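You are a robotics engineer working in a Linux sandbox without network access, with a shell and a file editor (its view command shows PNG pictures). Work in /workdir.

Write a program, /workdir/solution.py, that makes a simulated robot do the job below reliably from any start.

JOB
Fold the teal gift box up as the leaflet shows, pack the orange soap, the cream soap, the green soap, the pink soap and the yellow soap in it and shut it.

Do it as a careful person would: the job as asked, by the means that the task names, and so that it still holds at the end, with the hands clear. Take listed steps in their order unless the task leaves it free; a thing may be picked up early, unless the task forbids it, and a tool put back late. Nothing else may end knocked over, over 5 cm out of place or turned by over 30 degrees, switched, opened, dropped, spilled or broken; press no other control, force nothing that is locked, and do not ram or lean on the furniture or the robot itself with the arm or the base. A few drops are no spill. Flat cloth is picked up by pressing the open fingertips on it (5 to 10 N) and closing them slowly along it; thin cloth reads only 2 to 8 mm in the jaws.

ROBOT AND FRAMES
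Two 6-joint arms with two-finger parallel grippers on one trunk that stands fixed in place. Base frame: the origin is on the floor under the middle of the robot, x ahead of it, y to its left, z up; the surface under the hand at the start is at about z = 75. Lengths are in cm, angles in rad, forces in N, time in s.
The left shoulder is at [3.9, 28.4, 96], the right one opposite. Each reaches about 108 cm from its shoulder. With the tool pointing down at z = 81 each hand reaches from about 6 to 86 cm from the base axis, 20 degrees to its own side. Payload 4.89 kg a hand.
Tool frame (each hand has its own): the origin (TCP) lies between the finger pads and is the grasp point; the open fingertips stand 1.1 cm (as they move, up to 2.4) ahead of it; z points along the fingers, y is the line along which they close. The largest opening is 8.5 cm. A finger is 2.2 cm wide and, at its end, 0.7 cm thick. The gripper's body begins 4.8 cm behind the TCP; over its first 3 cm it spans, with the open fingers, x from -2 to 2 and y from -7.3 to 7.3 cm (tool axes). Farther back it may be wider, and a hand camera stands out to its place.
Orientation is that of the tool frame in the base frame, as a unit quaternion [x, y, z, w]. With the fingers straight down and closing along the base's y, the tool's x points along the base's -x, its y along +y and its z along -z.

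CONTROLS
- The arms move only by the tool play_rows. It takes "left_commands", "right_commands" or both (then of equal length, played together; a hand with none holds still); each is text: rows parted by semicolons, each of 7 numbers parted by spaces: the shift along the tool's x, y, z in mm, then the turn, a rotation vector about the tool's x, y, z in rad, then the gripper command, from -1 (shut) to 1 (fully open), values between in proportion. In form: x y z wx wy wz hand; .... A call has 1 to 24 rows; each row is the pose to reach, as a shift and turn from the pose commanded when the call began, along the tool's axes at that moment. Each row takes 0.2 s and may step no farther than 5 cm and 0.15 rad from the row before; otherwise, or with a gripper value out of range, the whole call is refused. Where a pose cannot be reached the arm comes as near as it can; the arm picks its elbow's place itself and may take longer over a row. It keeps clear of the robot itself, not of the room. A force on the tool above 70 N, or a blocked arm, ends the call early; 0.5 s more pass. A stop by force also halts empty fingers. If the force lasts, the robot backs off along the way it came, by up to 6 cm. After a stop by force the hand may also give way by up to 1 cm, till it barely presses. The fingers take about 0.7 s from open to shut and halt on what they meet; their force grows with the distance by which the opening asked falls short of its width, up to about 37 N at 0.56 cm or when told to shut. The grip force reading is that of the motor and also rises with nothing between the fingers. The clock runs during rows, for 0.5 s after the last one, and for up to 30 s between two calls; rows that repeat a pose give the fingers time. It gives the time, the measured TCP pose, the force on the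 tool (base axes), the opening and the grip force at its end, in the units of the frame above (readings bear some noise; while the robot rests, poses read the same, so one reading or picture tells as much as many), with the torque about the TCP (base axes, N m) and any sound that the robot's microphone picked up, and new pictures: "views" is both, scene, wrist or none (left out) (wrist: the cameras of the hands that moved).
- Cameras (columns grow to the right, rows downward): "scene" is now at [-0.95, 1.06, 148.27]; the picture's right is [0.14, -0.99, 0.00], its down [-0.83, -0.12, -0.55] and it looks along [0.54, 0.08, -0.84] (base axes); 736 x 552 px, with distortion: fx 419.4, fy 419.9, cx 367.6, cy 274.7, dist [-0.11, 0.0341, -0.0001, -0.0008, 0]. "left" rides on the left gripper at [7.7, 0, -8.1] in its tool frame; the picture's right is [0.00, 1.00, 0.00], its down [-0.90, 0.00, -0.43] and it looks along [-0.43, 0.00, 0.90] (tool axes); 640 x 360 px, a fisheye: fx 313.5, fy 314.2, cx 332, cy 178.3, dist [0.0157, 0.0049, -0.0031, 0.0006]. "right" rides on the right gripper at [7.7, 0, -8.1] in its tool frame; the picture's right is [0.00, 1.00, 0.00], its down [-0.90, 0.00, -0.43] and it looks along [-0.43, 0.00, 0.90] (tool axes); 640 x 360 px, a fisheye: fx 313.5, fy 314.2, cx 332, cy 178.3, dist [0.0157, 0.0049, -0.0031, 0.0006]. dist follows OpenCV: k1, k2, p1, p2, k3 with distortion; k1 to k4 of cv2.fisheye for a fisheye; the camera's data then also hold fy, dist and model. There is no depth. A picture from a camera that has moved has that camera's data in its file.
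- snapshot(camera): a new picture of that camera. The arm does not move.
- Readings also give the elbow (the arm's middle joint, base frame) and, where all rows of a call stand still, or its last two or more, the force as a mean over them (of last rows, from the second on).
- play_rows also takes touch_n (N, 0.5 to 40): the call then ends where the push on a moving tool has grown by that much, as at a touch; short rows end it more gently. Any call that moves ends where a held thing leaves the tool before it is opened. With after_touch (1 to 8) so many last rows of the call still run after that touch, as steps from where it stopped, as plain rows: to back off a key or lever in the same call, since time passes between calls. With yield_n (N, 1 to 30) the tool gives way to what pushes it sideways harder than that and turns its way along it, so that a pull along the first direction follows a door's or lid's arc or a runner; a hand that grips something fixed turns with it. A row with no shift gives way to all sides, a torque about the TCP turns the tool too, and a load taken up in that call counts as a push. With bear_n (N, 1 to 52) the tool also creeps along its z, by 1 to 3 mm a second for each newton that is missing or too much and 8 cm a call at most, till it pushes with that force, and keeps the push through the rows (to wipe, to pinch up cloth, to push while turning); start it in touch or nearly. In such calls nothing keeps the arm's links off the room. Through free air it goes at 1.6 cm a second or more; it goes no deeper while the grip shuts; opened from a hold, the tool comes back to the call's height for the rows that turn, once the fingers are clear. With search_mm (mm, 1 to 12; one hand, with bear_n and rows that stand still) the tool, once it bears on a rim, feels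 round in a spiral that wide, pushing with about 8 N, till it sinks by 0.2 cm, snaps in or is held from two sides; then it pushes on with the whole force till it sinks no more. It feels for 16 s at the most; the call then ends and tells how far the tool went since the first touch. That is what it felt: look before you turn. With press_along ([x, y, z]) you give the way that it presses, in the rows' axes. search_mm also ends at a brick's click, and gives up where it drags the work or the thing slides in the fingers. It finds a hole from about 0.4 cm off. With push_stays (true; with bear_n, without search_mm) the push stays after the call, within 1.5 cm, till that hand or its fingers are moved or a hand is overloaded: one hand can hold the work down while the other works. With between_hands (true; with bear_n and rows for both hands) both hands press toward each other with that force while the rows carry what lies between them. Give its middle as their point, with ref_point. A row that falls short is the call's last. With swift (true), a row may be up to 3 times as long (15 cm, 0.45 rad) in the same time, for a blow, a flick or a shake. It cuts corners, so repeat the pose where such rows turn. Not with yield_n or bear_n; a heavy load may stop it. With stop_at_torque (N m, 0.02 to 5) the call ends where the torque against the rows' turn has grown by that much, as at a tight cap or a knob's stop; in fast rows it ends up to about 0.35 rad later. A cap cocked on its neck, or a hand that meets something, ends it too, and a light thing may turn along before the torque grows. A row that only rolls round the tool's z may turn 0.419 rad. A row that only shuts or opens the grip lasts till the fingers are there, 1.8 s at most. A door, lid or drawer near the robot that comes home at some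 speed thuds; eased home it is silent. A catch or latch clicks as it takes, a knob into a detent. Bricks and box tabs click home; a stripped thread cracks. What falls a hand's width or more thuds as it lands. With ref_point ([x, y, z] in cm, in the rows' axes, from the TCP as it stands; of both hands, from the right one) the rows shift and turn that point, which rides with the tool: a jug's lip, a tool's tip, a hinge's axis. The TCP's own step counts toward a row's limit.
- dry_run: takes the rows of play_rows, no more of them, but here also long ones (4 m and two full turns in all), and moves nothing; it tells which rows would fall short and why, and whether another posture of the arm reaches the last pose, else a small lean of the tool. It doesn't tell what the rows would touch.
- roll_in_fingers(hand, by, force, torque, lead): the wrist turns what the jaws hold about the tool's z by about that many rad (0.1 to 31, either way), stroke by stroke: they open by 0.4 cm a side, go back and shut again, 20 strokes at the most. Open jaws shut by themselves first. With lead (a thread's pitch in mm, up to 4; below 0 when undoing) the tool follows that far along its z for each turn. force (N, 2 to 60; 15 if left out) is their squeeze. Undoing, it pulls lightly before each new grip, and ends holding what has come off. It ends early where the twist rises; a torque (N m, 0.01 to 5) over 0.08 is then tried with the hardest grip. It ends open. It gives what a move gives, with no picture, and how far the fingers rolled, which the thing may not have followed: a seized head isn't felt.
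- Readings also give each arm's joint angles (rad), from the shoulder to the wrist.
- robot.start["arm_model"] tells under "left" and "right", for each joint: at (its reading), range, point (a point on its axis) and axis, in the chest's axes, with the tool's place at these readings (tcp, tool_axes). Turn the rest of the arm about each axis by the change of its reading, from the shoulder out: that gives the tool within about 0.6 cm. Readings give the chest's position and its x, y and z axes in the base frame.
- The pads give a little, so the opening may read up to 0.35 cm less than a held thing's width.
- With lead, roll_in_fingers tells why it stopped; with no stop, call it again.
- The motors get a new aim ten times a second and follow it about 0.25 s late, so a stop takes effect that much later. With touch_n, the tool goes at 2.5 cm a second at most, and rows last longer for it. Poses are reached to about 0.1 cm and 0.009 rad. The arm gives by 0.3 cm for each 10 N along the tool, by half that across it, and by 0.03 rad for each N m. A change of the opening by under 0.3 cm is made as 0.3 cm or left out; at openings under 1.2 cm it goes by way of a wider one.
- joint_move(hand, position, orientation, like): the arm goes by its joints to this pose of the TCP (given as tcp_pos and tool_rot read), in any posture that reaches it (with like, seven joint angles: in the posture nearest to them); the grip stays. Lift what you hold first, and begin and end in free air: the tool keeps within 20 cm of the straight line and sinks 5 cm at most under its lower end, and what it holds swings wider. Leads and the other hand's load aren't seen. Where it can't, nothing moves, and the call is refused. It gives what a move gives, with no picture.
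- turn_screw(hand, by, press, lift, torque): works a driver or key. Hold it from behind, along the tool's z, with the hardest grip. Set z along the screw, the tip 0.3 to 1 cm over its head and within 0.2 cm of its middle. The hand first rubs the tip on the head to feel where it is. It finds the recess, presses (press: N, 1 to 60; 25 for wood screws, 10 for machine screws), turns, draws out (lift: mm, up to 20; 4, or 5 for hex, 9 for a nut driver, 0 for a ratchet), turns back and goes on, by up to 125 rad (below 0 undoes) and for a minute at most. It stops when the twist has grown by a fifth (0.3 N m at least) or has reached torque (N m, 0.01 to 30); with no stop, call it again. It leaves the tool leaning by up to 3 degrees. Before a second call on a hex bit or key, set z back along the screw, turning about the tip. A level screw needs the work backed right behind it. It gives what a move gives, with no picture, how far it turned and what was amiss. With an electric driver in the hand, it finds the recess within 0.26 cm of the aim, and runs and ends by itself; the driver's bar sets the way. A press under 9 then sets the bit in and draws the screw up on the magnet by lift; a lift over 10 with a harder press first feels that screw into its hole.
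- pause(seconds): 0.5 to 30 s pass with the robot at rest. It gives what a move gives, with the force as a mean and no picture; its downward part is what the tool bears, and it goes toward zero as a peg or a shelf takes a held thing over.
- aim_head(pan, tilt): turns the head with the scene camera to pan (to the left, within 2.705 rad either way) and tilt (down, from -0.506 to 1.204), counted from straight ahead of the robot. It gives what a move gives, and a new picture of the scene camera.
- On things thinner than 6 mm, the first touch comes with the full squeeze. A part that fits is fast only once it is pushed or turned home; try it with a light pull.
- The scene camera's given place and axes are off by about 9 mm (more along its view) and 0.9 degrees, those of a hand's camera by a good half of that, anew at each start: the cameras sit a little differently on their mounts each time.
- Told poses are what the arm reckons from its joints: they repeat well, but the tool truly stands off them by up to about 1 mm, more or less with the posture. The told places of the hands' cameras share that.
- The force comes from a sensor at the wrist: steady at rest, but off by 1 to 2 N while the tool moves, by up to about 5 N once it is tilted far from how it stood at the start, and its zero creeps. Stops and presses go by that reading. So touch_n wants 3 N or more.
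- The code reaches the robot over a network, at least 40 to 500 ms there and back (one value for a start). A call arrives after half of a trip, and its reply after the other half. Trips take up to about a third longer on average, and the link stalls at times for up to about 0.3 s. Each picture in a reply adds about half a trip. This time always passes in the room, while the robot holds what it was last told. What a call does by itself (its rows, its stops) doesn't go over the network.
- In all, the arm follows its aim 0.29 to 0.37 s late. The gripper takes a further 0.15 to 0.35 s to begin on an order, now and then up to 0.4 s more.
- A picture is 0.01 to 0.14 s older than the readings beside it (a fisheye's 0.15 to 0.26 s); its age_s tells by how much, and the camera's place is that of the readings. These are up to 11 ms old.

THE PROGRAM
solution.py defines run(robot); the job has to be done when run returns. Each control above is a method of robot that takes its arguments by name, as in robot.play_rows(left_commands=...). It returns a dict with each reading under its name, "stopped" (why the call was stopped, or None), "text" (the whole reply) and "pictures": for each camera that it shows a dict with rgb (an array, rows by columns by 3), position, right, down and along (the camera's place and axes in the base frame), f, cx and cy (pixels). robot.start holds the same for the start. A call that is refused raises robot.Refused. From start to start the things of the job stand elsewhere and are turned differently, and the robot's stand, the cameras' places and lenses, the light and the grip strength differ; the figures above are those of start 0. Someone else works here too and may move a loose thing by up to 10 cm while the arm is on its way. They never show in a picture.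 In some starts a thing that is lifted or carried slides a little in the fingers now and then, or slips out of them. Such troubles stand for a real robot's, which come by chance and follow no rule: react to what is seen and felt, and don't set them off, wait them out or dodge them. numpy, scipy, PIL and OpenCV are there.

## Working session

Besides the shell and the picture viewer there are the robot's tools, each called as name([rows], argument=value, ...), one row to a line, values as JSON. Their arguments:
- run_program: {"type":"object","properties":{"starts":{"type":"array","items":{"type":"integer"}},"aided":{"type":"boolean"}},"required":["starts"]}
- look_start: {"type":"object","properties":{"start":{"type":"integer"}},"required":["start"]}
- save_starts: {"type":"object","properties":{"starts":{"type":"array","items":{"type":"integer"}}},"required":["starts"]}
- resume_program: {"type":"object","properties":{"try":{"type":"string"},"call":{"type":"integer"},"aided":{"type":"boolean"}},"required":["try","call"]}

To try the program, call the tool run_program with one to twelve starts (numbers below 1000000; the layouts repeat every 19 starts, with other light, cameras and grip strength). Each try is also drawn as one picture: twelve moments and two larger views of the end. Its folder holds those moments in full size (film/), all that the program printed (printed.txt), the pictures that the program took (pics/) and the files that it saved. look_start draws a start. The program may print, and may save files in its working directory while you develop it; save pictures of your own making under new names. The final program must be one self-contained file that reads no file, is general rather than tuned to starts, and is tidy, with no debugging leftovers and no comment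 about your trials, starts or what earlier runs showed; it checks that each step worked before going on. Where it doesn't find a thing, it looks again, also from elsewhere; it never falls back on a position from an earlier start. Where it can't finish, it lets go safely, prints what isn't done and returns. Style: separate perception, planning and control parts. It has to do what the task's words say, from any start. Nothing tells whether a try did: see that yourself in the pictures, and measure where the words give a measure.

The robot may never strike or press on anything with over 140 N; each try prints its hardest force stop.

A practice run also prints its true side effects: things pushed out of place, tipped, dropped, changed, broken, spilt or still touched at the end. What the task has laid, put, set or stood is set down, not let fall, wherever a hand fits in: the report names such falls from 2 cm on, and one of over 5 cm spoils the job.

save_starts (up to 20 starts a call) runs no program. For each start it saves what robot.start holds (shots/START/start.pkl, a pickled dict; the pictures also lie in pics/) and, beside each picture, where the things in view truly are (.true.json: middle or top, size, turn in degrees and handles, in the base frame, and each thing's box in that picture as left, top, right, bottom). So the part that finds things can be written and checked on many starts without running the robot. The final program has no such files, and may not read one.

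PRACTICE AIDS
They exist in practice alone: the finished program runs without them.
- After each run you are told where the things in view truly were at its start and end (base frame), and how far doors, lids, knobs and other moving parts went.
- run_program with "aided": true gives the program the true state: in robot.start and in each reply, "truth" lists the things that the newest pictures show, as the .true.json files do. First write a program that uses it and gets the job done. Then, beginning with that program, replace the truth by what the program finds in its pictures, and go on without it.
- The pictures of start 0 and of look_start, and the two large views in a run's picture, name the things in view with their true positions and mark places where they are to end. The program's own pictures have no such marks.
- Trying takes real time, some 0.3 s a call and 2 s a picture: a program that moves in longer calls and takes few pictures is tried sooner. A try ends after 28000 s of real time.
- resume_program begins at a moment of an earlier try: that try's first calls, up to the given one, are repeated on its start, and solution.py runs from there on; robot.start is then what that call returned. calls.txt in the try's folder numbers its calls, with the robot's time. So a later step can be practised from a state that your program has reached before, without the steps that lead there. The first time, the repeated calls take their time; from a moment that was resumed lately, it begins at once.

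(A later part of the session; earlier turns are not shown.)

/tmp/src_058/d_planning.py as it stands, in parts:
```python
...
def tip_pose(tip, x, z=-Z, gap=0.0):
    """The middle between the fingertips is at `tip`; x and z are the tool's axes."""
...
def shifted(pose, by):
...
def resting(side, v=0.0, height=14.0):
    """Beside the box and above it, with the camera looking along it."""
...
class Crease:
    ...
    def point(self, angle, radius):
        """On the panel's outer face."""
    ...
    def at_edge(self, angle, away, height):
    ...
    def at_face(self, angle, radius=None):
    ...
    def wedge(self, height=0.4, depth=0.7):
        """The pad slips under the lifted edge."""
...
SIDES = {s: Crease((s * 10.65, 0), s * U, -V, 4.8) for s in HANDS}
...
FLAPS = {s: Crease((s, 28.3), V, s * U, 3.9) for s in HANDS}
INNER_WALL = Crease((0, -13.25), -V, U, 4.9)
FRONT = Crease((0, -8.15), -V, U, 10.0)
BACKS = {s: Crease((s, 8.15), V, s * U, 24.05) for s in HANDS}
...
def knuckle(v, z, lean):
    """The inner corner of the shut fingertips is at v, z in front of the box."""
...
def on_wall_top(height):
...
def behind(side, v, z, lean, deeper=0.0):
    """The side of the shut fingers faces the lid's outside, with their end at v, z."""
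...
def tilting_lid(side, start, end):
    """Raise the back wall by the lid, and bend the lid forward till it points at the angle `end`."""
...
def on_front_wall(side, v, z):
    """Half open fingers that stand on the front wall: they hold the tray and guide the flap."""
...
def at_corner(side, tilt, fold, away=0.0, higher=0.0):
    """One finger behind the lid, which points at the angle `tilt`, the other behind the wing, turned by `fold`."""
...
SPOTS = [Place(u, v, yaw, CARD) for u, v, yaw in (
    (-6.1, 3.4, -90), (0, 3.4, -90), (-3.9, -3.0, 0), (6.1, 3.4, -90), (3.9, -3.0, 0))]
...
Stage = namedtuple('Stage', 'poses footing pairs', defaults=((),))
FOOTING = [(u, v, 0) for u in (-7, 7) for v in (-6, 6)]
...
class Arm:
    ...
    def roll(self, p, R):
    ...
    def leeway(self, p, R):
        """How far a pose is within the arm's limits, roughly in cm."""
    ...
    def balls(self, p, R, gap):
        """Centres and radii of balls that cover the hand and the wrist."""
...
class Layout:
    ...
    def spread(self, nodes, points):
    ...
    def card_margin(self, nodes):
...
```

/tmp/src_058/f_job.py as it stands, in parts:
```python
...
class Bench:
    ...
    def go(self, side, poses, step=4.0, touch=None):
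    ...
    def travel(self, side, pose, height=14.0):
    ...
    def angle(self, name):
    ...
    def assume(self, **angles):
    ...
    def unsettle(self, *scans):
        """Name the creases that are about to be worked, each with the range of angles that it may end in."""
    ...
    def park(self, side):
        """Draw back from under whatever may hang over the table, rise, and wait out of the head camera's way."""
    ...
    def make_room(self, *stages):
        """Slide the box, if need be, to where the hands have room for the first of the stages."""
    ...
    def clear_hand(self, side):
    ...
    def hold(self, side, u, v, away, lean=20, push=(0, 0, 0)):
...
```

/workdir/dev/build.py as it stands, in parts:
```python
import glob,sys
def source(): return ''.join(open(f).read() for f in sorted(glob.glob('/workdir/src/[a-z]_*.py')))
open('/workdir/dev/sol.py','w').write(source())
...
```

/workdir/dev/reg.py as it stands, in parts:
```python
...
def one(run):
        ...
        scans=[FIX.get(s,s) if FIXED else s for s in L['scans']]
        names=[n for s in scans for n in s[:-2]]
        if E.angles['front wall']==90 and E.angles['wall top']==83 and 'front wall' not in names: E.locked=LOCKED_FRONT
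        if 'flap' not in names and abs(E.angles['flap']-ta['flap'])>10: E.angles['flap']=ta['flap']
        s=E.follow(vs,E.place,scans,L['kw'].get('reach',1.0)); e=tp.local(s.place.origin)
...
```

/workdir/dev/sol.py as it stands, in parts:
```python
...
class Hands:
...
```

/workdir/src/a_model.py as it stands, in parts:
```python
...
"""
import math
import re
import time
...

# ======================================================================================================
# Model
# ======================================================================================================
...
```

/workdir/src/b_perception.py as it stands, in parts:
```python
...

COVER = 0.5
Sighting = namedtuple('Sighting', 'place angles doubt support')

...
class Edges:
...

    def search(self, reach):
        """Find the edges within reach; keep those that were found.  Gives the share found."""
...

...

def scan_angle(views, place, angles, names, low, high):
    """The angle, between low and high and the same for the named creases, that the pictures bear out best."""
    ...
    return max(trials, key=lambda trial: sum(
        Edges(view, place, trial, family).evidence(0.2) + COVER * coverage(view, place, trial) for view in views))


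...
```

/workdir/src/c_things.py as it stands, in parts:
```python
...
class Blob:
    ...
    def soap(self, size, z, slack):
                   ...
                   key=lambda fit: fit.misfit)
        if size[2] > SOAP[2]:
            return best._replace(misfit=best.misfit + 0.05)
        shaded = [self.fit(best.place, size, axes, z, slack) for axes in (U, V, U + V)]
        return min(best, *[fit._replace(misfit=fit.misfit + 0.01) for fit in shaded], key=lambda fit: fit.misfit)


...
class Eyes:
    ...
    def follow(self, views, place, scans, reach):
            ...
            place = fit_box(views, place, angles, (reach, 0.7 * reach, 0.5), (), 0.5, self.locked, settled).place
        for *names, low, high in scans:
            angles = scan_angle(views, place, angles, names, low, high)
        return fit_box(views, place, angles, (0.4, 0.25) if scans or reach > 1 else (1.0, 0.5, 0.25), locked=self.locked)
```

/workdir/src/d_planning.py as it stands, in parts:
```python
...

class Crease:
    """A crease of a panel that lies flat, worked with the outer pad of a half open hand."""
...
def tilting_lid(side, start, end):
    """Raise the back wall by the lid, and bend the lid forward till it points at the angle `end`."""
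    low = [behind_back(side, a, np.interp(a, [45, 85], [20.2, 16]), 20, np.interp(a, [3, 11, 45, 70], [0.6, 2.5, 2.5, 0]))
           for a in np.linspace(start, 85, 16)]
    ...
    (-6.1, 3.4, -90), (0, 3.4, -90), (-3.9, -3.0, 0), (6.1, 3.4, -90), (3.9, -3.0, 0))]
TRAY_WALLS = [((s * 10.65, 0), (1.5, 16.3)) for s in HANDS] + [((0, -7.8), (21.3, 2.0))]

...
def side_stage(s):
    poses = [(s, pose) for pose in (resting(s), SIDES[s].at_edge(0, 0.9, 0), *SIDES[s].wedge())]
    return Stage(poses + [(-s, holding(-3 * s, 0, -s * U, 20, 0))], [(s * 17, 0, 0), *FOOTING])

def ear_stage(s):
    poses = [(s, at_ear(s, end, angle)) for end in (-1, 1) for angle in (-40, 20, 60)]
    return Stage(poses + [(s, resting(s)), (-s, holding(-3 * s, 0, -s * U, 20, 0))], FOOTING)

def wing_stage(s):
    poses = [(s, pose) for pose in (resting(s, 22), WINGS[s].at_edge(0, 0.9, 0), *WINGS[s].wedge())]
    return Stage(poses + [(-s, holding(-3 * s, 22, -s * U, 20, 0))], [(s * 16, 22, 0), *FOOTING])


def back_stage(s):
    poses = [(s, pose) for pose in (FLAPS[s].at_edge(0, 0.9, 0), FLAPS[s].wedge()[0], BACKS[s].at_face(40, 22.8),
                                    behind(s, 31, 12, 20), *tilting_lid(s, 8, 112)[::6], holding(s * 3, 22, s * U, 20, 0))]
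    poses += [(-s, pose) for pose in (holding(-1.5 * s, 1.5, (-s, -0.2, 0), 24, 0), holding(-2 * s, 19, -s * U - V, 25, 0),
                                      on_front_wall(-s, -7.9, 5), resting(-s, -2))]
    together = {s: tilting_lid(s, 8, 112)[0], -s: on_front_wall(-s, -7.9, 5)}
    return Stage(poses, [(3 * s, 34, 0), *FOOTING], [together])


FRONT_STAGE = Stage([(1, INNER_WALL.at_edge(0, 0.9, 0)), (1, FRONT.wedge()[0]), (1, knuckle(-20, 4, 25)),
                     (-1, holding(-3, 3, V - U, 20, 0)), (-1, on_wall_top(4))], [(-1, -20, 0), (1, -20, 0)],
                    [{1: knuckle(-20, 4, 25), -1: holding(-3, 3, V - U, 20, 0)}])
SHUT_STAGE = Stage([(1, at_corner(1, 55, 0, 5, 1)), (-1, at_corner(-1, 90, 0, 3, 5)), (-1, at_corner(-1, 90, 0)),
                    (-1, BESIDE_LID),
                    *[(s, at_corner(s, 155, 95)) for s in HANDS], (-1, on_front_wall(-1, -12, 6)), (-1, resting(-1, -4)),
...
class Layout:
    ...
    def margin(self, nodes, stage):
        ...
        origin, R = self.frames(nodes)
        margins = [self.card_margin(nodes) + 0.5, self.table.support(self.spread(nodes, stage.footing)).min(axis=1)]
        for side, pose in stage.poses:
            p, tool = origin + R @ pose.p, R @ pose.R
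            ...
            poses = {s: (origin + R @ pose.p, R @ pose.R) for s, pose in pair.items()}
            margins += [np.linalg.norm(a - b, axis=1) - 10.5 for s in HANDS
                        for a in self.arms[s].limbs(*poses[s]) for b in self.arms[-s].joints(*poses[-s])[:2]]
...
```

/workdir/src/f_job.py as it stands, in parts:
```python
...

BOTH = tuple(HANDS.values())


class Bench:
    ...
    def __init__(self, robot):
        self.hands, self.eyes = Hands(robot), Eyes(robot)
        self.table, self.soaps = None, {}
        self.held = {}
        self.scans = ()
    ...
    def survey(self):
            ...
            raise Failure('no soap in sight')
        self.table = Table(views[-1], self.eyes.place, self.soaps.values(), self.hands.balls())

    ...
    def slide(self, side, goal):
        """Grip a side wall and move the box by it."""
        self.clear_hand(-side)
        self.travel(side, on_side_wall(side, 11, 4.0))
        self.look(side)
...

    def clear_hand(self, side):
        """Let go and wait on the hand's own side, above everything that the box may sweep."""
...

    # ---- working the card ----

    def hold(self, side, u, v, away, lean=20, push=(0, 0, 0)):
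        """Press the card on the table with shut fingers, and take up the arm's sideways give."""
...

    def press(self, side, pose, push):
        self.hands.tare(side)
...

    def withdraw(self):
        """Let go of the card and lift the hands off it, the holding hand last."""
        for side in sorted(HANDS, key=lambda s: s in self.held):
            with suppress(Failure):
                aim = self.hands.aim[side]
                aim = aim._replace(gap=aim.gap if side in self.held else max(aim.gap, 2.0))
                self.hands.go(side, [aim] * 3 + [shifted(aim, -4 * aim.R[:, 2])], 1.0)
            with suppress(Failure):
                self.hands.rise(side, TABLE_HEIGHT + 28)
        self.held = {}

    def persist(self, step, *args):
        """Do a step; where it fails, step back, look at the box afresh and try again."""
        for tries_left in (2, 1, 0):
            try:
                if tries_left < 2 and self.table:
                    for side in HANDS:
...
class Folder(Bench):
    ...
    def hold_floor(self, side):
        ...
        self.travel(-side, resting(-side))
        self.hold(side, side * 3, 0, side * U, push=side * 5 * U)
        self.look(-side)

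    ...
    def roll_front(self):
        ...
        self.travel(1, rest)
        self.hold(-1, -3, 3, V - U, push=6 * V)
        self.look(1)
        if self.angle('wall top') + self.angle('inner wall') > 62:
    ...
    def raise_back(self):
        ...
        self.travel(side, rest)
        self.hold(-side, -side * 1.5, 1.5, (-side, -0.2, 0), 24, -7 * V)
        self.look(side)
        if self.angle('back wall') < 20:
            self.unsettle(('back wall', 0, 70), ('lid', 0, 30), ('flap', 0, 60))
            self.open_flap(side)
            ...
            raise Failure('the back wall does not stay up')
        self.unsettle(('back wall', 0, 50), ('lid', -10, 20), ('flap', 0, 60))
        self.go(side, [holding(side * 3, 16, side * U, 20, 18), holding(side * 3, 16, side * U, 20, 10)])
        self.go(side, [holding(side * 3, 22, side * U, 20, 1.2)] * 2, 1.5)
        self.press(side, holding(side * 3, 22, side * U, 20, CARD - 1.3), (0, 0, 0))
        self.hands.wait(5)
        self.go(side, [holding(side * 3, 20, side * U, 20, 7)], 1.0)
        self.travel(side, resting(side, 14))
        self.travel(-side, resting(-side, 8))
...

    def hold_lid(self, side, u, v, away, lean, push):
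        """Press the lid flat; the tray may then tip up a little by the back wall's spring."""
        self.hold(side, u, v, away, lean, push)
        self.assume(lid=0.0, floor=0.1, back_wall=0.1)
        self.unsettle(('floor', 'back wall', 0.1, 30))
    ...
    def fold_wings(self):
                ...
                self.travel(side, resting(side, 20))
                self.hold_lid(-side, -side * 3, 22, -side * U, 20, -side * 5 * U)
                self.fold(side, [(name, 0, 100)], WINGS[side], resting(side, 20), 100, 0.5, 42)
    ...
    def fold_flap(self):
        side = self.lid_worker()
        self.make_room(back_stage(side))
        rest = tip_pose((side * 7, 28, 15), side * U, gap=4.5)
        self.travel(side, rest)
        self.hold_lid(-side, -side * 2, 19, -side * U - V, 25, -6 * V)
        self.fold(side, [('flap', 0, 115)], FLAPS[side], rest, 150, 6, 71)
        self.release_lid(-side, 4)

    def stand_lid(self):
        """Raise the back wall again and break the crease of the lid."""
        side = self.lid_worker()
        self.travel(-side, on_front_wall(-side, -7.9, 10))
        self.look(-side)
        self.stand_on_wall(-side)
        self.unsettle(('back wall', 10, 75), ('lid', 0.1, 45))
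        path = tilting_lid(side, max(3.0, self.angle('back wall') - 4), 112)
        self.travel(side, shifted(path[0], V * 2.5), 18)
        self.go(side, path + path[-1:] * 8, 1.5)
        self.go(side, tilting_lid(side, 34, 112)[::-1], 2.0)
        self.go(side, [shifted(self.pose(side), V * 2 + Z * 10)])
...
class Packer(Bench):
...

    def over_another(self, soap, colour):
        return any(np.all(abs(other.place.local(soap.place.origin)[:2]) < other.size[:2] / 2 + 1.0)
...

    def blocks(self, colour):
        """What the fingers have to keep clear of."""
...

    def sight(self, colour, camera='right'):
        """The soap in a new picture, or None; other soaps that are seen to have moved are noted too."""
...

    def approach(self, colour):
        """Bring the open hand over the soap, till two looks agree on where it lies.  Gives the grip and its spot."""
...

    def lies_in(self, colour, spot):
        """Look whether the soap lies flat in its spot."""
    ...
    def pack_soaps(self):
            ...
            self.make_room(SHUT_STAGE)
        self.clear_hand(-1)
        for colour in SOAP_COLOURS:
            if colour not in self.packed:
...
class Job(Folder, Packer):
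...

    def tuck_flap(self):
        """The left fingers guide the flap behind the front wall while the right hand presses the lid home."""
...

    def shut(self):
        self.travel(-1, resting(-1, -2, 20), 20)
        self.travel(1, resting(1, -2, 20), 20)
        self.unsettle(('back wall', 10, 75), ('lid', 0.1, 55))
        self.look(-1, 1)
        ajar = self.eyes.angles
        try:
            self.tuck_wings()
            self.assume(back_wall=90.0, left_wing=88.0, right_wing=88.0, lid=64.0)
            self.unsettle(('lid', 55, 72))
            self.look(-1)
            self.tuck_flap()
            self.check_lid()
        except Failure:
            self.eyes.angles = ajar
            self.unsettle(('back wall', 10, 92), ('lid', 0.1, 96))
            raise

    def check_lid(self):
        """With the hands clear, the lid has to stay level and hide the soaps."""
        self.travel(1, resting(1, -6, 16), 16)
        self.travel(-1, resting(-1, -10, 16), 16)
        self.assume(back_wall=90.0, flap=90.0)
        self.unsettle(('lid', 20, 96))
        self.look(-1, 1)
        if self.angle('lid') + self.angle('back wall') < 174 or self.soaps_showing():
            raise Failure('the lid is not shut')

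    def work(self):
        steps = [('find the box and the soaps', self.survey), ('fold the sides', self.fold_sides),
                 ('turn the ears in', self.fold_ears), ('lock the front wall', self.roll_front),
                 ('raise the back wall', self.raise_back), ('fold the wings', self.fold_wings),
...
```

View /tmp/a.png

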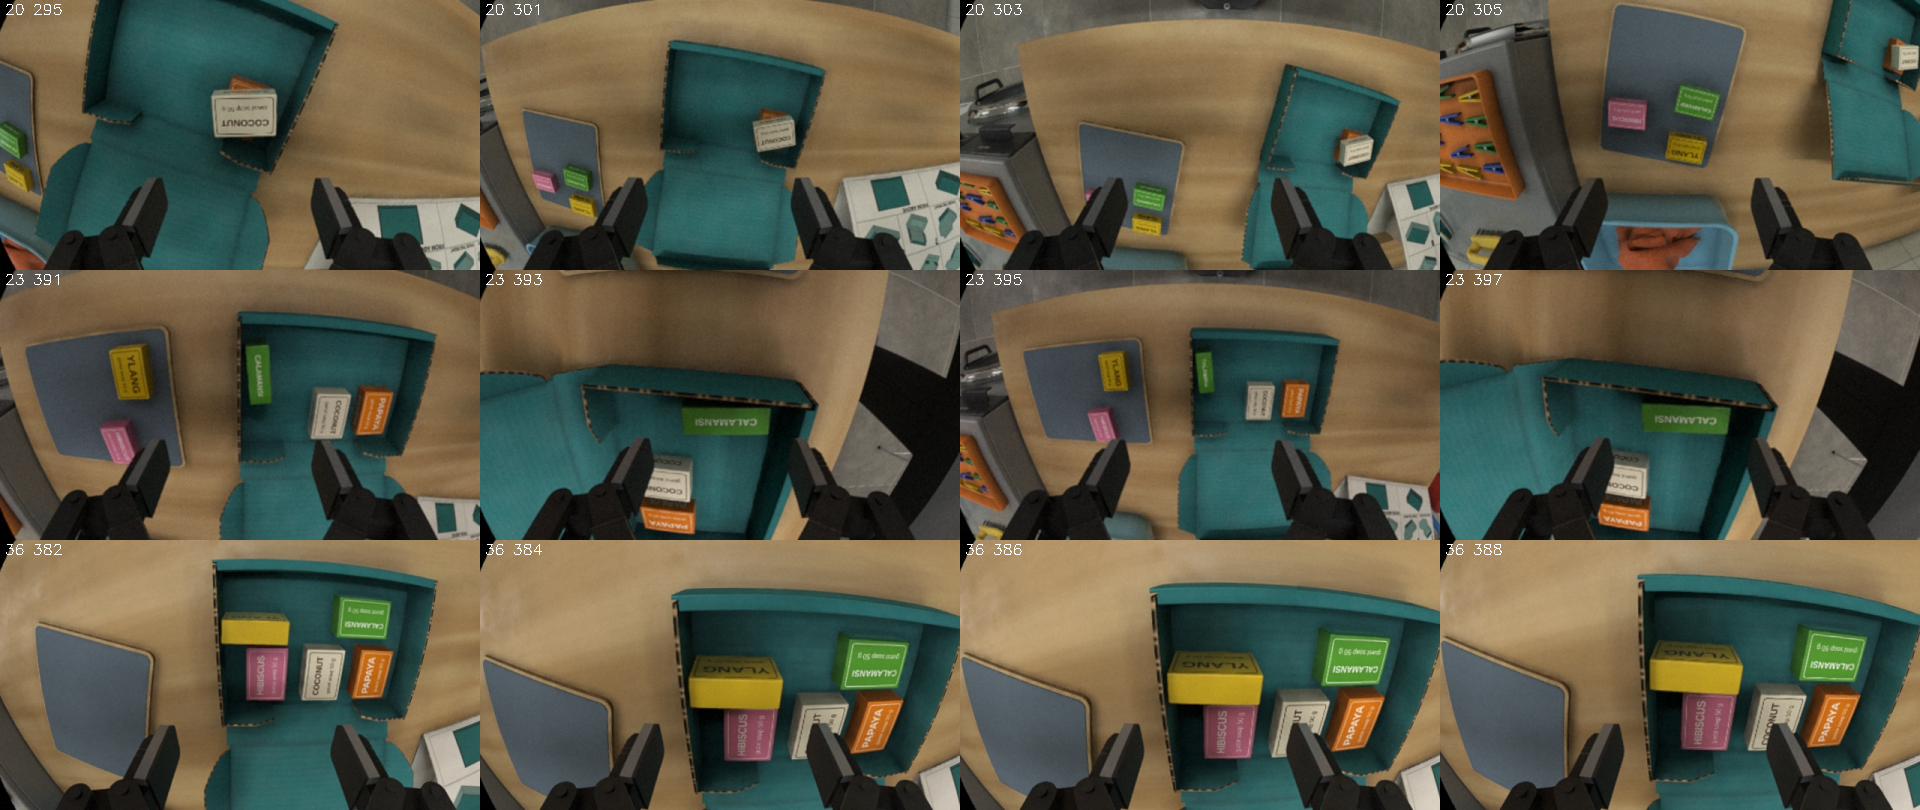

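```bash
cd /workdir; python3 - <<'E'
def edit(p,*pairs):
    p='/workdir/src/'+p; s=open(p).read()
    for a,b in pairs:
        if isinstance(a,tuple):
            i=s.index(a[0]); j=s.index(a[1],i); s=s[:i]+b+s[j:]
        else:
            assert s.count(a)==1,(p,a,s.count(a)); s=s.replace(a,b)
    open(p,'w').write(s)

edit('a_model.py',("import math\n","import itertools\nimport math\n"))
edit('b_perception.py',("COVER = 0.5\n",""),("COVER * coverage","0.5 * coverage"),
('''def scan_angle(views''','''def scan_together(views, place, angles, scans):
    """Rough angles for several scans at once, by the outline alone."""
    ranges = [[dict.fromkeys(names, float(a)) for a in np.linspace(low, high, 10)] for *names, low, high in scans]
    trials = [{**angles, **{name: a for part in parts for name, a in part.items()}} for parts in itertools.product(*ranges)]
    return max(trials, key=lambda trial: sum(coverage(view, place, trial) for view in views))


def scan_angle(views'''))
edit('c_things.py',('''        for *names, low, high in scans:
''','''        if len(scans) > 1 and scans[1][0] in hanging_from(scans[0][0]):
            angles = scan_together(views, place, angles, scans[:2])
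        for *names, low, high in scans:
'''),
('''        if size[2] > SOAP[2]:
            return best._replace(misfit=best.misfit + 0.05)
        shaded = [self.fit(best.place, size, axes, z, slack) for axes in (U, V, U + V)]
        return min(best, *[fit._replace(misfit=fit.misfit + 0.01) for fit in shaded], key=lambda fit: fit.misfit)
''','''        if size[2] > SOAP[2] and slack < 1:
            return best._replace(misfit=best.misfit + 0.05)
        shaded = [self.fit(best.place, size, axes, z, slack) for axes in (U, V, U + V)]
        best = min(best, *[fit._replace(misfit=fit.misfit + 0.01) for fit in shaded], key=lambda fit: fit.misfit)
        return best._replace(misfit=best.misfit + 0.03 * (size[2] > SOAP[2]))
'''))
edit('d_planning.py',
("np.interp(a, [3, 11, 45, 70], [0.6, 2.5, 2.5, 0]))","np.interp(a, [3, 11, 45, 70], [0.2, 2.5, 2.5, 0]))"),
(("TRAY_WALLS = ","# ======================================================================================================\n# Planning: where"),
'''TRAY_WALLS = [((s * 10.65, 0), (1.5, 16.3, 5)) for s in HANDS] + [((0, -7.8), (21.3, 2.0, 5))] + [
    ((s * 7.8, 7.85), (5.7, 1.0, 5)) for s in HANDS]


class Grip:
    """A way to take a soap from above.  `heading` is the tool's x in the soap's frame, `aside` a shift along it."""

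    def __init__(self, soap, heading, aside=0.0):
        self.soap, self.heading, self.aside = soap, heading, aside
        self.width = soap.size[1 if heading % 180 == 0 else 0]
        self.depth = max(0.5, soap.size[2] - 2.4)

    def pose(self, higher=0.0, wider=0.0):
        x = turn(Z, self.heading) @ U
        pose = tip_pose(x * self.aside + Z * (self.depth + higher), x, gap=self.width + max(wider, 0))
        return self.soap.place.pose(pose)._replace(gap=self.width + wider)

    def holding(self, tip, x):
        return tip_pose(tip + Z * self.depth, x, gap=self.width)._replace(gap=self.width - 0.4)

    def room(self, blocks):
        """How far the half open fingertips stay from the blocks, each a place and a size."""
        tips = [(self.aside + x, s * (self.width / 2 + y), self.depth)
                for x in (-1.1, 0, 1.1) for y in (0.8, 1.8) for s in (-1, 1)]
        tips = self.soap.place.points(np.array(tips) @ turn(Z, self.heading).T)
        return min((np.max(abs(place.local(tips)[:, :2]) - np.array(size[:2]) / 2, axis=1).min()
                    for place, size in blocks if place.z + size[2] > tips[0, 2] - 0.2), default=np.inf)


def ease(pose, arm, table):
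    """How well the arm reaches a pose, and how clear the hand stays of the things on the table."""
    above = min(table.clearance(centre) - radius for centre, radius in arm.balls(*pose)[2:] if radius > 2)
    return min(arm.leeway(pose.p, pose.R), 1) + 0.3 * min(above, 1) - 0.001 * abs(arm.roll(pose.p, pose.R))


def choose_grip(soap, spots, blocks, arm, table, failed):
    """The grip with most room, unlike those that failed, and the first of the spots that suits it (or None)."""
    def merit(option):
        grip, _, cost = option
        pose = grip.pose(wider=1.6)
        again = sum(abs(other.pose().R[:, 1] @ pose.R[:, 1]) > 0.8 for other in failed)
        return min(grip.room(blocks), 0.6) + ease(pose, arm, table) - cost - 0.8 * again

    fitting = [(Grip(soap, side - spot.yaw), spot, 0.05 * rank) for rank, spot in enumerate(spots) for side in (-90, 90)]
    others = [(Grip(soap, heading, aside), None, 0.1 * abs(aside))
              for heading in range(0, 360, 90) for aside in (0, -0.7, 0.7)]
    return max(fitting or others, key=merit)[:2]


def choose_landing(grip, homes, blocks, arm, table):
    """Where to set a soap down again; at a slant if it stood on a narrow face, so that it lies back on its broad one."""
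    def merit(pose):
        return min(9, *[np.linalg.norm((place.origin - pose.p)[:2]) for place, _ in blocks]) + ease(pose, arm, table)

    slant = turn(V if grip.heading % 180 else U, 42 * (grip.soap.size[2] > SOAP[2]))
    poses = [grip.holding(home, turn(Z, yaw) @ U) for home in homes for yaw in range(0, 360, 45)]
    return max((pose._replace(R=pose.R @ slant) for pose in poses), key=merit)


'''),
("    poses = [(s, pose) for pose in (resting(s), SIDES[s].at_edge(0, 0.9, 0), *SIDES[s].wedge())]\n    return Stage(poses + [(-s, holding(-3 * s, 0, -s * U, 20, 0))]",
 "    poses = [(s, pose) for pose in (resting(s), SIDES[s].at_edge(0, 0.9, 0), *SIDES[s].wedge())]\n    return Stage(poses + [(-s, FLOOR_HOLDS[-s].pose())]"),
("[(s, resting(s)), (-s, holding(-3 * s, 0, -s * U, 20, 0))]","[(s, resting(s)), (-s, FLOOR_HOLDS[-s].pose())]"),
("Stage(poses + [(-s, holding(-3 * s, 22, -s * U, 20, 0))], [(s * 16, 22, 0), *FOOTING])","Stage(poses + [(-s, WING_HOLDS[-s].pose())], [(s * 16, 22, 0), *FOOTING])"),
(("def back_stage(s):","SHUT_STAGE = "),'''def back_stage(s):
    lifting = tilting_lid(s, 8, 112)
    steadying = on_front_wall(-1, -7.9, 5) if s > 0 else CORNER_HOLD.pose()
    poses = [(s, pose) for pose in (FLAPS[s].at_edge(0, 0.9, 0), FLAPS[s].wedge()[0], BACKS[s].at_face(40, 22.8),
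                                    behind(s, 31, 12, 20), *lifting[::6], LID_HOLDS[s].pose())]
    poses += [(-s, pose) for pose in (BACK_HOLDS[-s].pose(), FLAP_HOLDS[-s].pose(), steadying, resting(-s, -2))]
    lid = [(u, v, 0) for u in (-14, 14) for v in (18, 26)] + [(3 * s, 34, 0)]
    return Stage(poses, lid + FOOTING, [{s: lifting[0], -s: steadying}])


FRONT_STAGE = Stage([(1, INNER_WALL.at_edge(0, 0.9, 0)), (1, FRONT.wedge()[0]), (1, knuckle(-20, 4, 25)),
                     (-1, FRONT_HOLD.pose()), (-1, on_wall_top(4))], [(-1, -20, 0), (1, -20, 0)],
                    [{1: knuckle(-20, 4, 25), -1: FRONT_HOLD.pose()}])
'''),
('''class Crease:''','''class Hold(namedtuple('Hold', 'u v away lean push')):
    """Where shut fingers press the card on the table, and the sideways force that the work will put on them."""

    def pose(self, height=0.0):
        return holding(self.u, self.v, self.away, self.lean, height)


FLOOR_HOLDS = {s: Hold(s * 3, 0, s * U, 25, s * 5 * U) for s in HANDS}
FRONT_HOLD = Hold(-3, 3, 0.7 * V - U, 26, 6 * V)
BACK_HOLDS = {s: Hold(s * 1.5, 1.5, s * U - 0.2 * V, 24, -7 * V) for s in HANDS}
LID_HOLDS = {s: Hold(s * 3, 22, s * U, 20, 0 * U) for s in HANDS}
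WING_HOLDS = {s: Hold(s * 3, 22, s * U, 20, s * 5 * U) for s in HANDS}
FLAP_HOLDS = {s: Hold(s * 2, 19, s * U - V, 25, -6 * V) for s in HANDS}
CORNER_HOLD = Hold(6, -3.5, U - 0.3 * V, 24, 0 * U)


class Crease:'''),
('''        margins = [self.card_margin(nodes) + 0.5, self.table.support(self.spread(nodes, stage.footing)).min(axis=1)]
''','''        footing = self.spread(nodes, stage.footing)
        margins = [self.card_margin(nodes) + 0.5, self.table.support(footing).min(axis=1),
                   self.table.clearance(footing).min(axis=1) + 1.0]
'''),
("axis=1) - 10.5 for s in HANDS","axis=1) - 13 for s in HANDS"),
)
edit('f_job.py',
("        self.table, self.soaps = None, {}\n","        self.table, self.soaps, self.homes = None, {}, []\n"),
("        self.table = Table(views[-1]","        self.homes = [soap.place.origin for soap in self.soaps.values()]\n        self.table = Table(views[-1]"),
("        self.clear_hand(-side)\n","        self.clear_hand(-side, self.eyes.place, goal)\n"),
(("    def clear_hand(self, side):","    # ---- working the card"),'''    def clear_hand(self, side, *places):
        """Let go and wait on the hand's own side, clear of the box at each of these places."""
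        self.held.pop(side, None)
        y, z = -side * (max(-side * place.y for place in places) + 29), self.eyes.place.z
        self.hands.travel(side, tip_pose((40, np.clip(y, -32, 54), z + 28), -U, gap=4.5), z + 24)

'''),
(("    def hold(self, side, u, v","    def press("),'''    def hold(self, side, hold):
        """Press the card on the table with shut fingers, and take up the arm's sideways give."""
        if self.held.get(side) is hold:
            return
        self.travel(side, hold.pose(12))
        self.go(side, [hold.pose(1.2)] * 2)
        self.press(side, hold.pose(CARD - 1.4), hold.push)
        self.held[side] = hold

'''),
(("    def withdraw(self):","    def persist("),'''    def withdraw(self):
        """Let go of the card and lift the hands off it, the holding hand last; one arm may have to wait for the other."""
        order = sorted(HANDS, key=lambda s: s in self.held)
        for rank, side in enumerate(order * 2):
            if rank < 2:
                with suppress(Failure):
                    aim = self.hands.aim[side]
                    aim = aim._replace(gap=aim.gap if side in self.held else max(aim.gap, 2.0))
                    self.hands.go(side, [aim] * 3 + [shifted(aim, -4 * aim.R[:, 2])], 1.0)
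            with suppress(Failure):
                self.hands.rise(side, TABLE_HEIGHT + 28)
                if self.hands.aim[side].p[2] > TABLE_HEIGHT + 12:
                    self.park(side)
        self.held = {}

'''),
("        self.hold(side, side * 3, 0, side * U, push=side * 5 * U)\n","        self.hold(side, FLOOR_HOLDS[side])\n"),
("        self.hold(-1, -3, 3, V - U, push=6 * V)\n","        self.hold(-1, FRONT_HOLD)\n"),
("        self.hold(-side, -side * 1.5, 1.5, (-side, -0.2, 0), 24, -7 * V)\n","        self.hold(-side, BACK_HOLDS[-side])\n"),
("('lid', 0, 30), ('flap', 0, 60))","('lid', 0, 30), ('flap', 0, 40))"),
("('lid', -10, 20), ('flap', 0, 60))","('lid', -10, 20), ('flap', 0, 40))"),
('''        self.go(side, [holding(side * 3, 16, side * U, 20, 18), holding(side * 3, 16, side * U, 20, 10)])
        self.go(side, [holding(side * 3, 22, side * U, 20, 1.2)] * 2, 1.5)
        self.press(side, holding(side * 3, 22, side * U, 20, CARD - 1.3), (0, 0, 0))
        self.hands.wait(5)
        self.go(side, [holding(side * 3, 20, side * U, 20, 7)], 1.0)
''','''        on_lid = LID_HOLDS[side]
        self.go(side, [shifted(on_lid.pose(height), -6 * V) for height in (18, 10)])
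        self.go(side, [on_lid.pose(1.2)] * 2, 1.5)
        self.press(side, on_lid.pose(CARD - 1.3), on_lid.push)
        self.hands.wait(5)
        self.go(side, [shifted(on_lid.pose(7), -2 * V)], 1.0)
'''),
("    def hold_lid(self, side, u, v, away, lean, push):","    def hold_lid(self, side, hold):"),
("        self.hold(side, u, v, away, lean, push)\n","        self.hold(side, hold)\n"),
("self.hold_lid(-side, -side * 3, 22, -side * U, 20, -side * 5 * U)","self.hold_lid(-side, WING_HOLDS[-side])"),
("self.hold_lid(-side, -side * 2, 19, -side * U - V, 25, -6 * V)","self.hold_lid(-side, FLAP_HOLDS[-side])"),
("[('flap', 0, 115)]","[('flap', 0, 100)]"),
('''        self.travel(-side, on_front_wall(-side, -7.9, 10))
        self.look(-side)
        self.stand_on_wall(-side)
''','''        self.make_room(back_stage(side))
        if side > 0:
            self.travel(-1, on_front_wall(-1, -7.9, 10))
            self.look(-1)
            self.stand_on_wall(-1)
        else:
            self.travel(-1, resting(-1, 14, 20), 20)
            self.hold(1, CORNER_HOLD)
            self.look(-1)
'''),
('''        self.travel(side, shifted(path[0], V * 2.5), 18)
        self.go(side, path + path[-1:] * 8, 1.5)
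''','''        self.travel(side, shifted(path[0], V * 2.5 + Z * 3), 18)
        self.go(side, [shifted(path[0], V * 2.5)] * 2, 1.0)
        self.go(side, path + path[-1:] * 8, 1.5)
'''),
(("    def over_another(","    def blocks("),'''    def awkward(self, soap):
        """Whether a soap lies in or by the box, on a narrow face, or on something else."""
        u, v, z = self.eyes.place.local(soap.place.origin)
        return abs(u) < 16 and abs(v) < 13 or soap.size[2] > SOAP[2] or z > BOARD_HEIGHT + 0.8

'''),
(("    def sight(self, colour","    def search("),'''    def sight(self, colour, camera='right', from_above=False):
        """The soap in a new picture, or None; other soaps that are seen to have moved are noted too.

        Only a picture from straight above tells how high the soap lies.
        """
        def off(fit, other):
            return np.linalg.norm(fit.place.origin - self.soaps[other].place.origin) if other in self.soaps else 0.0

        view = self.eyes.view(camera)
        for other in [other for other in self.soaps if other != colour and other not in self.packed]:
            fits = find_soap(view, other, self.soaps[other].place.z, slack=0.1)
            if fits and fits[0].misfit < 0.12 and 2.5 < min(off(fit, other) for fit in fits) and off(fits[0], other) < 14:
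                self.soaps[other] = fits[0]
        z, slack = (1.0, 1.5) if from_above else (0.5, 0.3 if camera == 'right' else 0.05)
        fits = [fit for fit in find_soap(view, colour, self.eyes.place.z + z, STANCES, slack)
                if self.table.support(fit.place.origin) > -2 and off(fit, colour) < 45]
        return min(fits, key=lambda fit: fit.misfit + 0.008 * min(off(fit, colour), 20), default=None)

'''),
(("    def approach(self, colour):","    def lies_in("),'''    def plan(self, colour, failed):
        """The grip for a soap and its spot in the box; an awkward soap gets no spot, as it has to be laid down first."""
        soap = self.soaps[colour]
        free = [] if self.awkward(soap) or len(failed) > 1 else [spot for spot in SPOTS if spot not in self.packed.values()]
        return choose_grip(soap, free, self.blocks(colour), self.hands.arms[1], self.table, failed)

    def approach(self, colour, failed):
        """Bring the open hand over the soap, till two looks agree on where it lies."""
        soap = self.soaps.get(colour) or self.search(colour)
        for looks in range(8):
            self.soaps[colour] = soap
            if awkward := self.awkward(soap):
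                self.cross(tip_pose((soap.place.x + 5.2, soap.place.y, self.eyes.place.z + 15), -U, gap=8.0), 15)
            else:
                self.cross(self.plan(colour, failed)[0].pose(4.5, 1.6), 8 if looks else 11)
            seen = self.sight(colour, from_above=awkward)
            if seen and np.linalg.norm((seen.place.origin - soap.place.origin)[:2]) < 0.3 and (seen.size == soap.size).all():
                self.soaps[colour] = seen
                return
            soap = seen or self.search(colour)
        raise Failure(f'the {colour} soap does not keep still')

    def pick(self, grip, spot):
        wider = 1.6 if grip.room(self.blocks(None)) > 0 or not self.in_box(grip.soap) else 1.0
        self.cross(grip.pose(2.5 if spot else 6.5, wider), 7)
        higher = max(0.0, self.eyes.place.z - grip.soap.place.z)
        if self.hands.touches(1, [grip.pose(higher, wider)], 6):
            higher = self.hands.aim[1].p[2] - grip.pose(0, wider).p[2] + 0.4
            if higher > 1.4:
                raise Failure('something is in the way of the fingers')
        self.hands.go(1, [grip.pose(higher, -0.4)])
        if not self.holds(grip) or spot and self.hands.measured(1).gap > grip.width + 0.2:
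            self.hands.go(1, [grip.pose(higher, wider)])
            raise Failure('missed the soap')

    def lift(self, grip, height):
        self.hands.go(1, [shifted(self.hands.aim[1], Z * (self.eyes.place.z + height - grip.soap.place.z))], 1.5)

    def holds(self, grip):
        return self.hands.measured(1).gap > grip.width - 0.3

    def set_down(self, quickly):
        """Lower the soap, the first cm quickly, till it touches, and let go."""
        self.hands.go(1, [shifted(self.hands.aim[1], -Z * quickly)], 1.5)
        self.hands.touches(1, [shifted(self.hands.aim[1], -Z * 7)], 3.5, 0.3)
        opened = shifted(self.hands.aim[1], Z * 0.1)._replace(gap=self.hands.measured(1).gap + 0.85)
        self.hands.go(1, [opened] * 6)
        self.hands.go(1, [shifted(opened, -8 * opened.R[:, 2])], 2.0)

    def put(self, colour, grip, spot):
        """Carry the soap to its spot, see how it sits in the fingers, and set it down there."""
        place = self.eyes.place
        pose = grip.holding((spot.x, spot.y, self.CARRY), -V)
        self.lift(grip, self.CARRY)
        self.cross(place.pose(pose), self.CARRY)
        fits = find_soap(self.eyes.view('right'), colour, place.z + self.CARRY, slack=0.3)
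        if not self.holds(grip):
            raise Failure(f'the {colour} soap slipped out')
        bottom = self.CARRY
        if fits:
            _, v, bottom = place.local(fits[0].place.origin)
            if abs(v - spot.y) > 0.3:
                self.go(1, [shifted(pose, V * np.clip(spot.y - v, -2.5, 2.5))], 1.0)
        self.set_down(min(bottom, self.CARRY) - CARD - 1.5)

    def put_back(self, colour, grip):
        """Lay an awkward soap flat on a free place."""
        landing = choose_landing(grip, self.homes, self.blocks(colour), self.hands.arms[1], self.table)
        self.lift(grip, self.CARRY + 2)
        self.cross(shifted(landing, Z * (self.CARRY + 1.5)), self.CARRY + 2)
        self.set_down(self.CARRY - 2.5)
        self.lose(colour, landing.p)

    def lose(self, colour, point):
        """All that is known of the soap is that it lies somewhere under this point."""
        self.soaps[colour] = Soap(Place(*point[:2], 0, self.eyes.place.z + SOAP[2]), SOAP, np.inf)

    def pack(self, colour):
        """Pack one soap; one that slips or lands badly is taken up again."""
        failed = []
        for _ in range(8):
            self.approach(colour, failed)
            grip, spot = self.plan(colour, failed)
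            try:
                failed.append(grip)
                self.pick(grip, spot)
                failed.clear()
                with self.hands.carrying():
                    self.put(colour, grip, spot) if spot else self.put_back(colour, grip)
            except Failure as failure:
                print('Trying again:', failure)
                self.lose(colour, self.hands.aim[1].p)
                if self.holds(grip) and self.hands.aim[1].gap < grip.width:
                    self.set_down(0)
                self.hands.rise(1, self.eyes.place.z + 12)
                continue
            if spot and self.lies_in(colour, spot):
                self.packed[colour] = spot
                return
        raise Failure(f'the {colour} soap is not in the box')

'''),
("        self.clear_hand(-1)\n","        self.clear_hand(-1, self.eyes.place)\n"),
(("    def shut(self):","    def work("),'''    def shut(self):
        self.travel(-1, resting(-1, -2, 20), 20)
        self.travel(1, resting(1, -2, 20), 20)
        self.unsettle(*LID_SCANS)
        self.look(-1, 1)
        if self.angle('back wall') + self.angle('lid') > 174:
            return self.check_lid()
        try:
            if self.angle('back wall') + self.angle('lid') < 135:
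                self.tuck_wings()
            else:
                self.return_to_lid()
            self.assume(back_wall=90.0, left_wing=88.0, right_wing=88.0, lid=64.0)
            self.unsettle(('lid', 55, 80))
            self.look(-1)
            self.tuck_flap()
            self.check_lid()
        finally:
            self.unsettle(*LID_SCANS)

    def check_lid(self):
        """With the hands clear, the lid has to stay level, with its flap inside, and hide the soaps."""
        self.travel(1, resting(1, -6, 16), 16)
        self.travel(-1, resting(-1, -10, 16), 16)
        self.assume(back_wall=90.0, flap=90.0)
        self.unsettle(('lid', 20, 96), ('flap', 0, 90))
        self.look(-1, 1)
        if self.angle('lid') + self.angle('back wall') < 174 or self.angle('flap') < 50 or self.soaps_showing():
            raise Failure('the lid is not shut')

'''),
('''    def tuck_flap(self):''','''    def return_to_lid(self):
        """Take up the work on a lid whose wings stand within the sides already."""
        tilt = min(155, self.angle('back wall') + self.angle('lid'))
        self.go(1, [at_corner(1, tilt, 0, 2, 4), at_corner(1, tilt, 0, 1), at_corner(1, 155, 0)], 2.0)
        self.travel(-1, on_front_wall(-1, -12, 12), 17)

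    def tuck_flap(self):'''),
("BOTH = tuple(HANDS.values())\n","LID_SCANS = (('back wall', 10, 92), ('lid', 0.1, 96))\n"),
)
E
grep -n BOTH src/*.py; cd dev; python3 build.py; python3 - <<'E'
import re
s=open('reg.py').read()
s=s.replace("FIX={","FIX={('lid',55,72):('lid',55,80),")
s=s.replace("        names=[n for","        if L['scans'][0]==('lid',20,96): scans.append(('flap',0,90))\n        if ('lid',0.1,55) in scans: scans=list(LID_SCANS)\n        names=[n for")
s=s.replace("if 'flap' not in names and abs","if 'flap' not in names and 'lid' not in names and abs")
open('reg.py','w').write(s)
E
OMP_NUM_THREADS=1 python3 reg.py v2 058
```

```text
('back wall', 0, 70) 13 sup 0.56 min 0.43 rms 0.10 0.13 0.64
     058_start19 180 0.06 -0.11 -0.1 sup 0.60 {'back wall': (24, 31), 'lid': (11, 12), 'flap': (7, 20)}
     058_start23 236 0.04 -0.06 0.0 sup 0.58 {'back wall': (25, 30), 'lid': (9, 12), 'flap': (8, 19)}
     058_start25 172 0.00 -0.15 0.3 sup 0.55 {'back wall': (26, 30), 'lid': (7, 12), 'flap': (4, 20)}
     058_start26 200 0.11 -0.19 -0.3 sup 0.51 {'back wall': (29, 31), 'lid': (4, 0), 'flap': (0, 20)}
     058_start30 170 0.11 -0.10 0.6 sup 0.49 {'back wall': (32, 30), 'lid': (0, 12), 'flap': (12, 21)}
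     058_start31 247 0.05 -0.14 0.9 sup 0.52 {'back wall': (33, 30), 'lid': (0, 12), 'flap': (5, 20)}
('back wall', 0, 50) 12 sup 0.86 min 0.73 rms 0.14 0.10 0.49
('floor', 'back wall', 0.1, 30) 36 sup 0.78 min 0.54 rms 0.18 0.10 0.48
('wing', 0, 100) 24 sup 0.85 min 0.73 rms 0.20 0.09 0.56
('back wall', 0.1, 45) 36 sup 0.81 min 0.64 rms 0.13 0.14 0.47
('flap', 0, 115) 12 sup 0.58 min 0.42 rms 0.18 0.14 0.43
('back wall', 10, 75) 25 sup 0.65 min 0.49 rms 0.06 0.15 0.54
     058_start22 433 -0.03 -0.09 0.7 sup 0.68 {'back wall': (28, 38), 'lid': (19, 3)}
     058_start23 332 0.05 -0.00 0.4 sup 0.68 {'back wall': (40, 4), 'lid': (8, 6)}
     058_start25 392 0.07 0.07 0.3 sup 0.55 {'back wall': (91, 91), 'lid': (73, 62)}
     058_start33 353 0.06 -0.03 -0.0 sup 0.61 {'back wall': (30, 39), 'lid': (18, 3)}
('lid', 55, 72) 10 sup 0.55 min 0.48 rms 0.07 0.11 0.53
('lid', 20, 96) 9 sup 0.61 min 0.25 rms 0.21 0.72 0.53
     058_start19 427 -0.02 0.03 0.6 sup 0.53 {'lid': (88, 92), 'flap': (71, 88)}
     058_start22 455 -0.07 0.04 0.4 sup 0.74 {'lid': (90, 92), 'flap': (71, 88)}
     058_start24 436 -0.22 0.01 0.2 sup 0.65 {'lid': (88, 92), 'flap': (72, 88)}
     058_start25 415 -0.56 -1.18 0.0 sup 0.25 {'lid': (88, 86), 'flap': (72, 40)}
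     058_start26 477 -0.02 -1.78 0.9 sup 0.47 {'lid': (89, 90), 'flap': (79, 10)}
     058_start33 375 0.07 0.12 -0.2 sup 0.69 {'lid': (89, 92), 'flap': (73, 88)}
     058_start37 418 0.04 0.08 -0.9 sup 0.67 {'lid': (88, 92), 'flap': (70, 88)}
('back wall', 10, 92) 3 sup 0.59 min 0.54 rms 0.08 0.08 0.63
time 150.5362401008606
```

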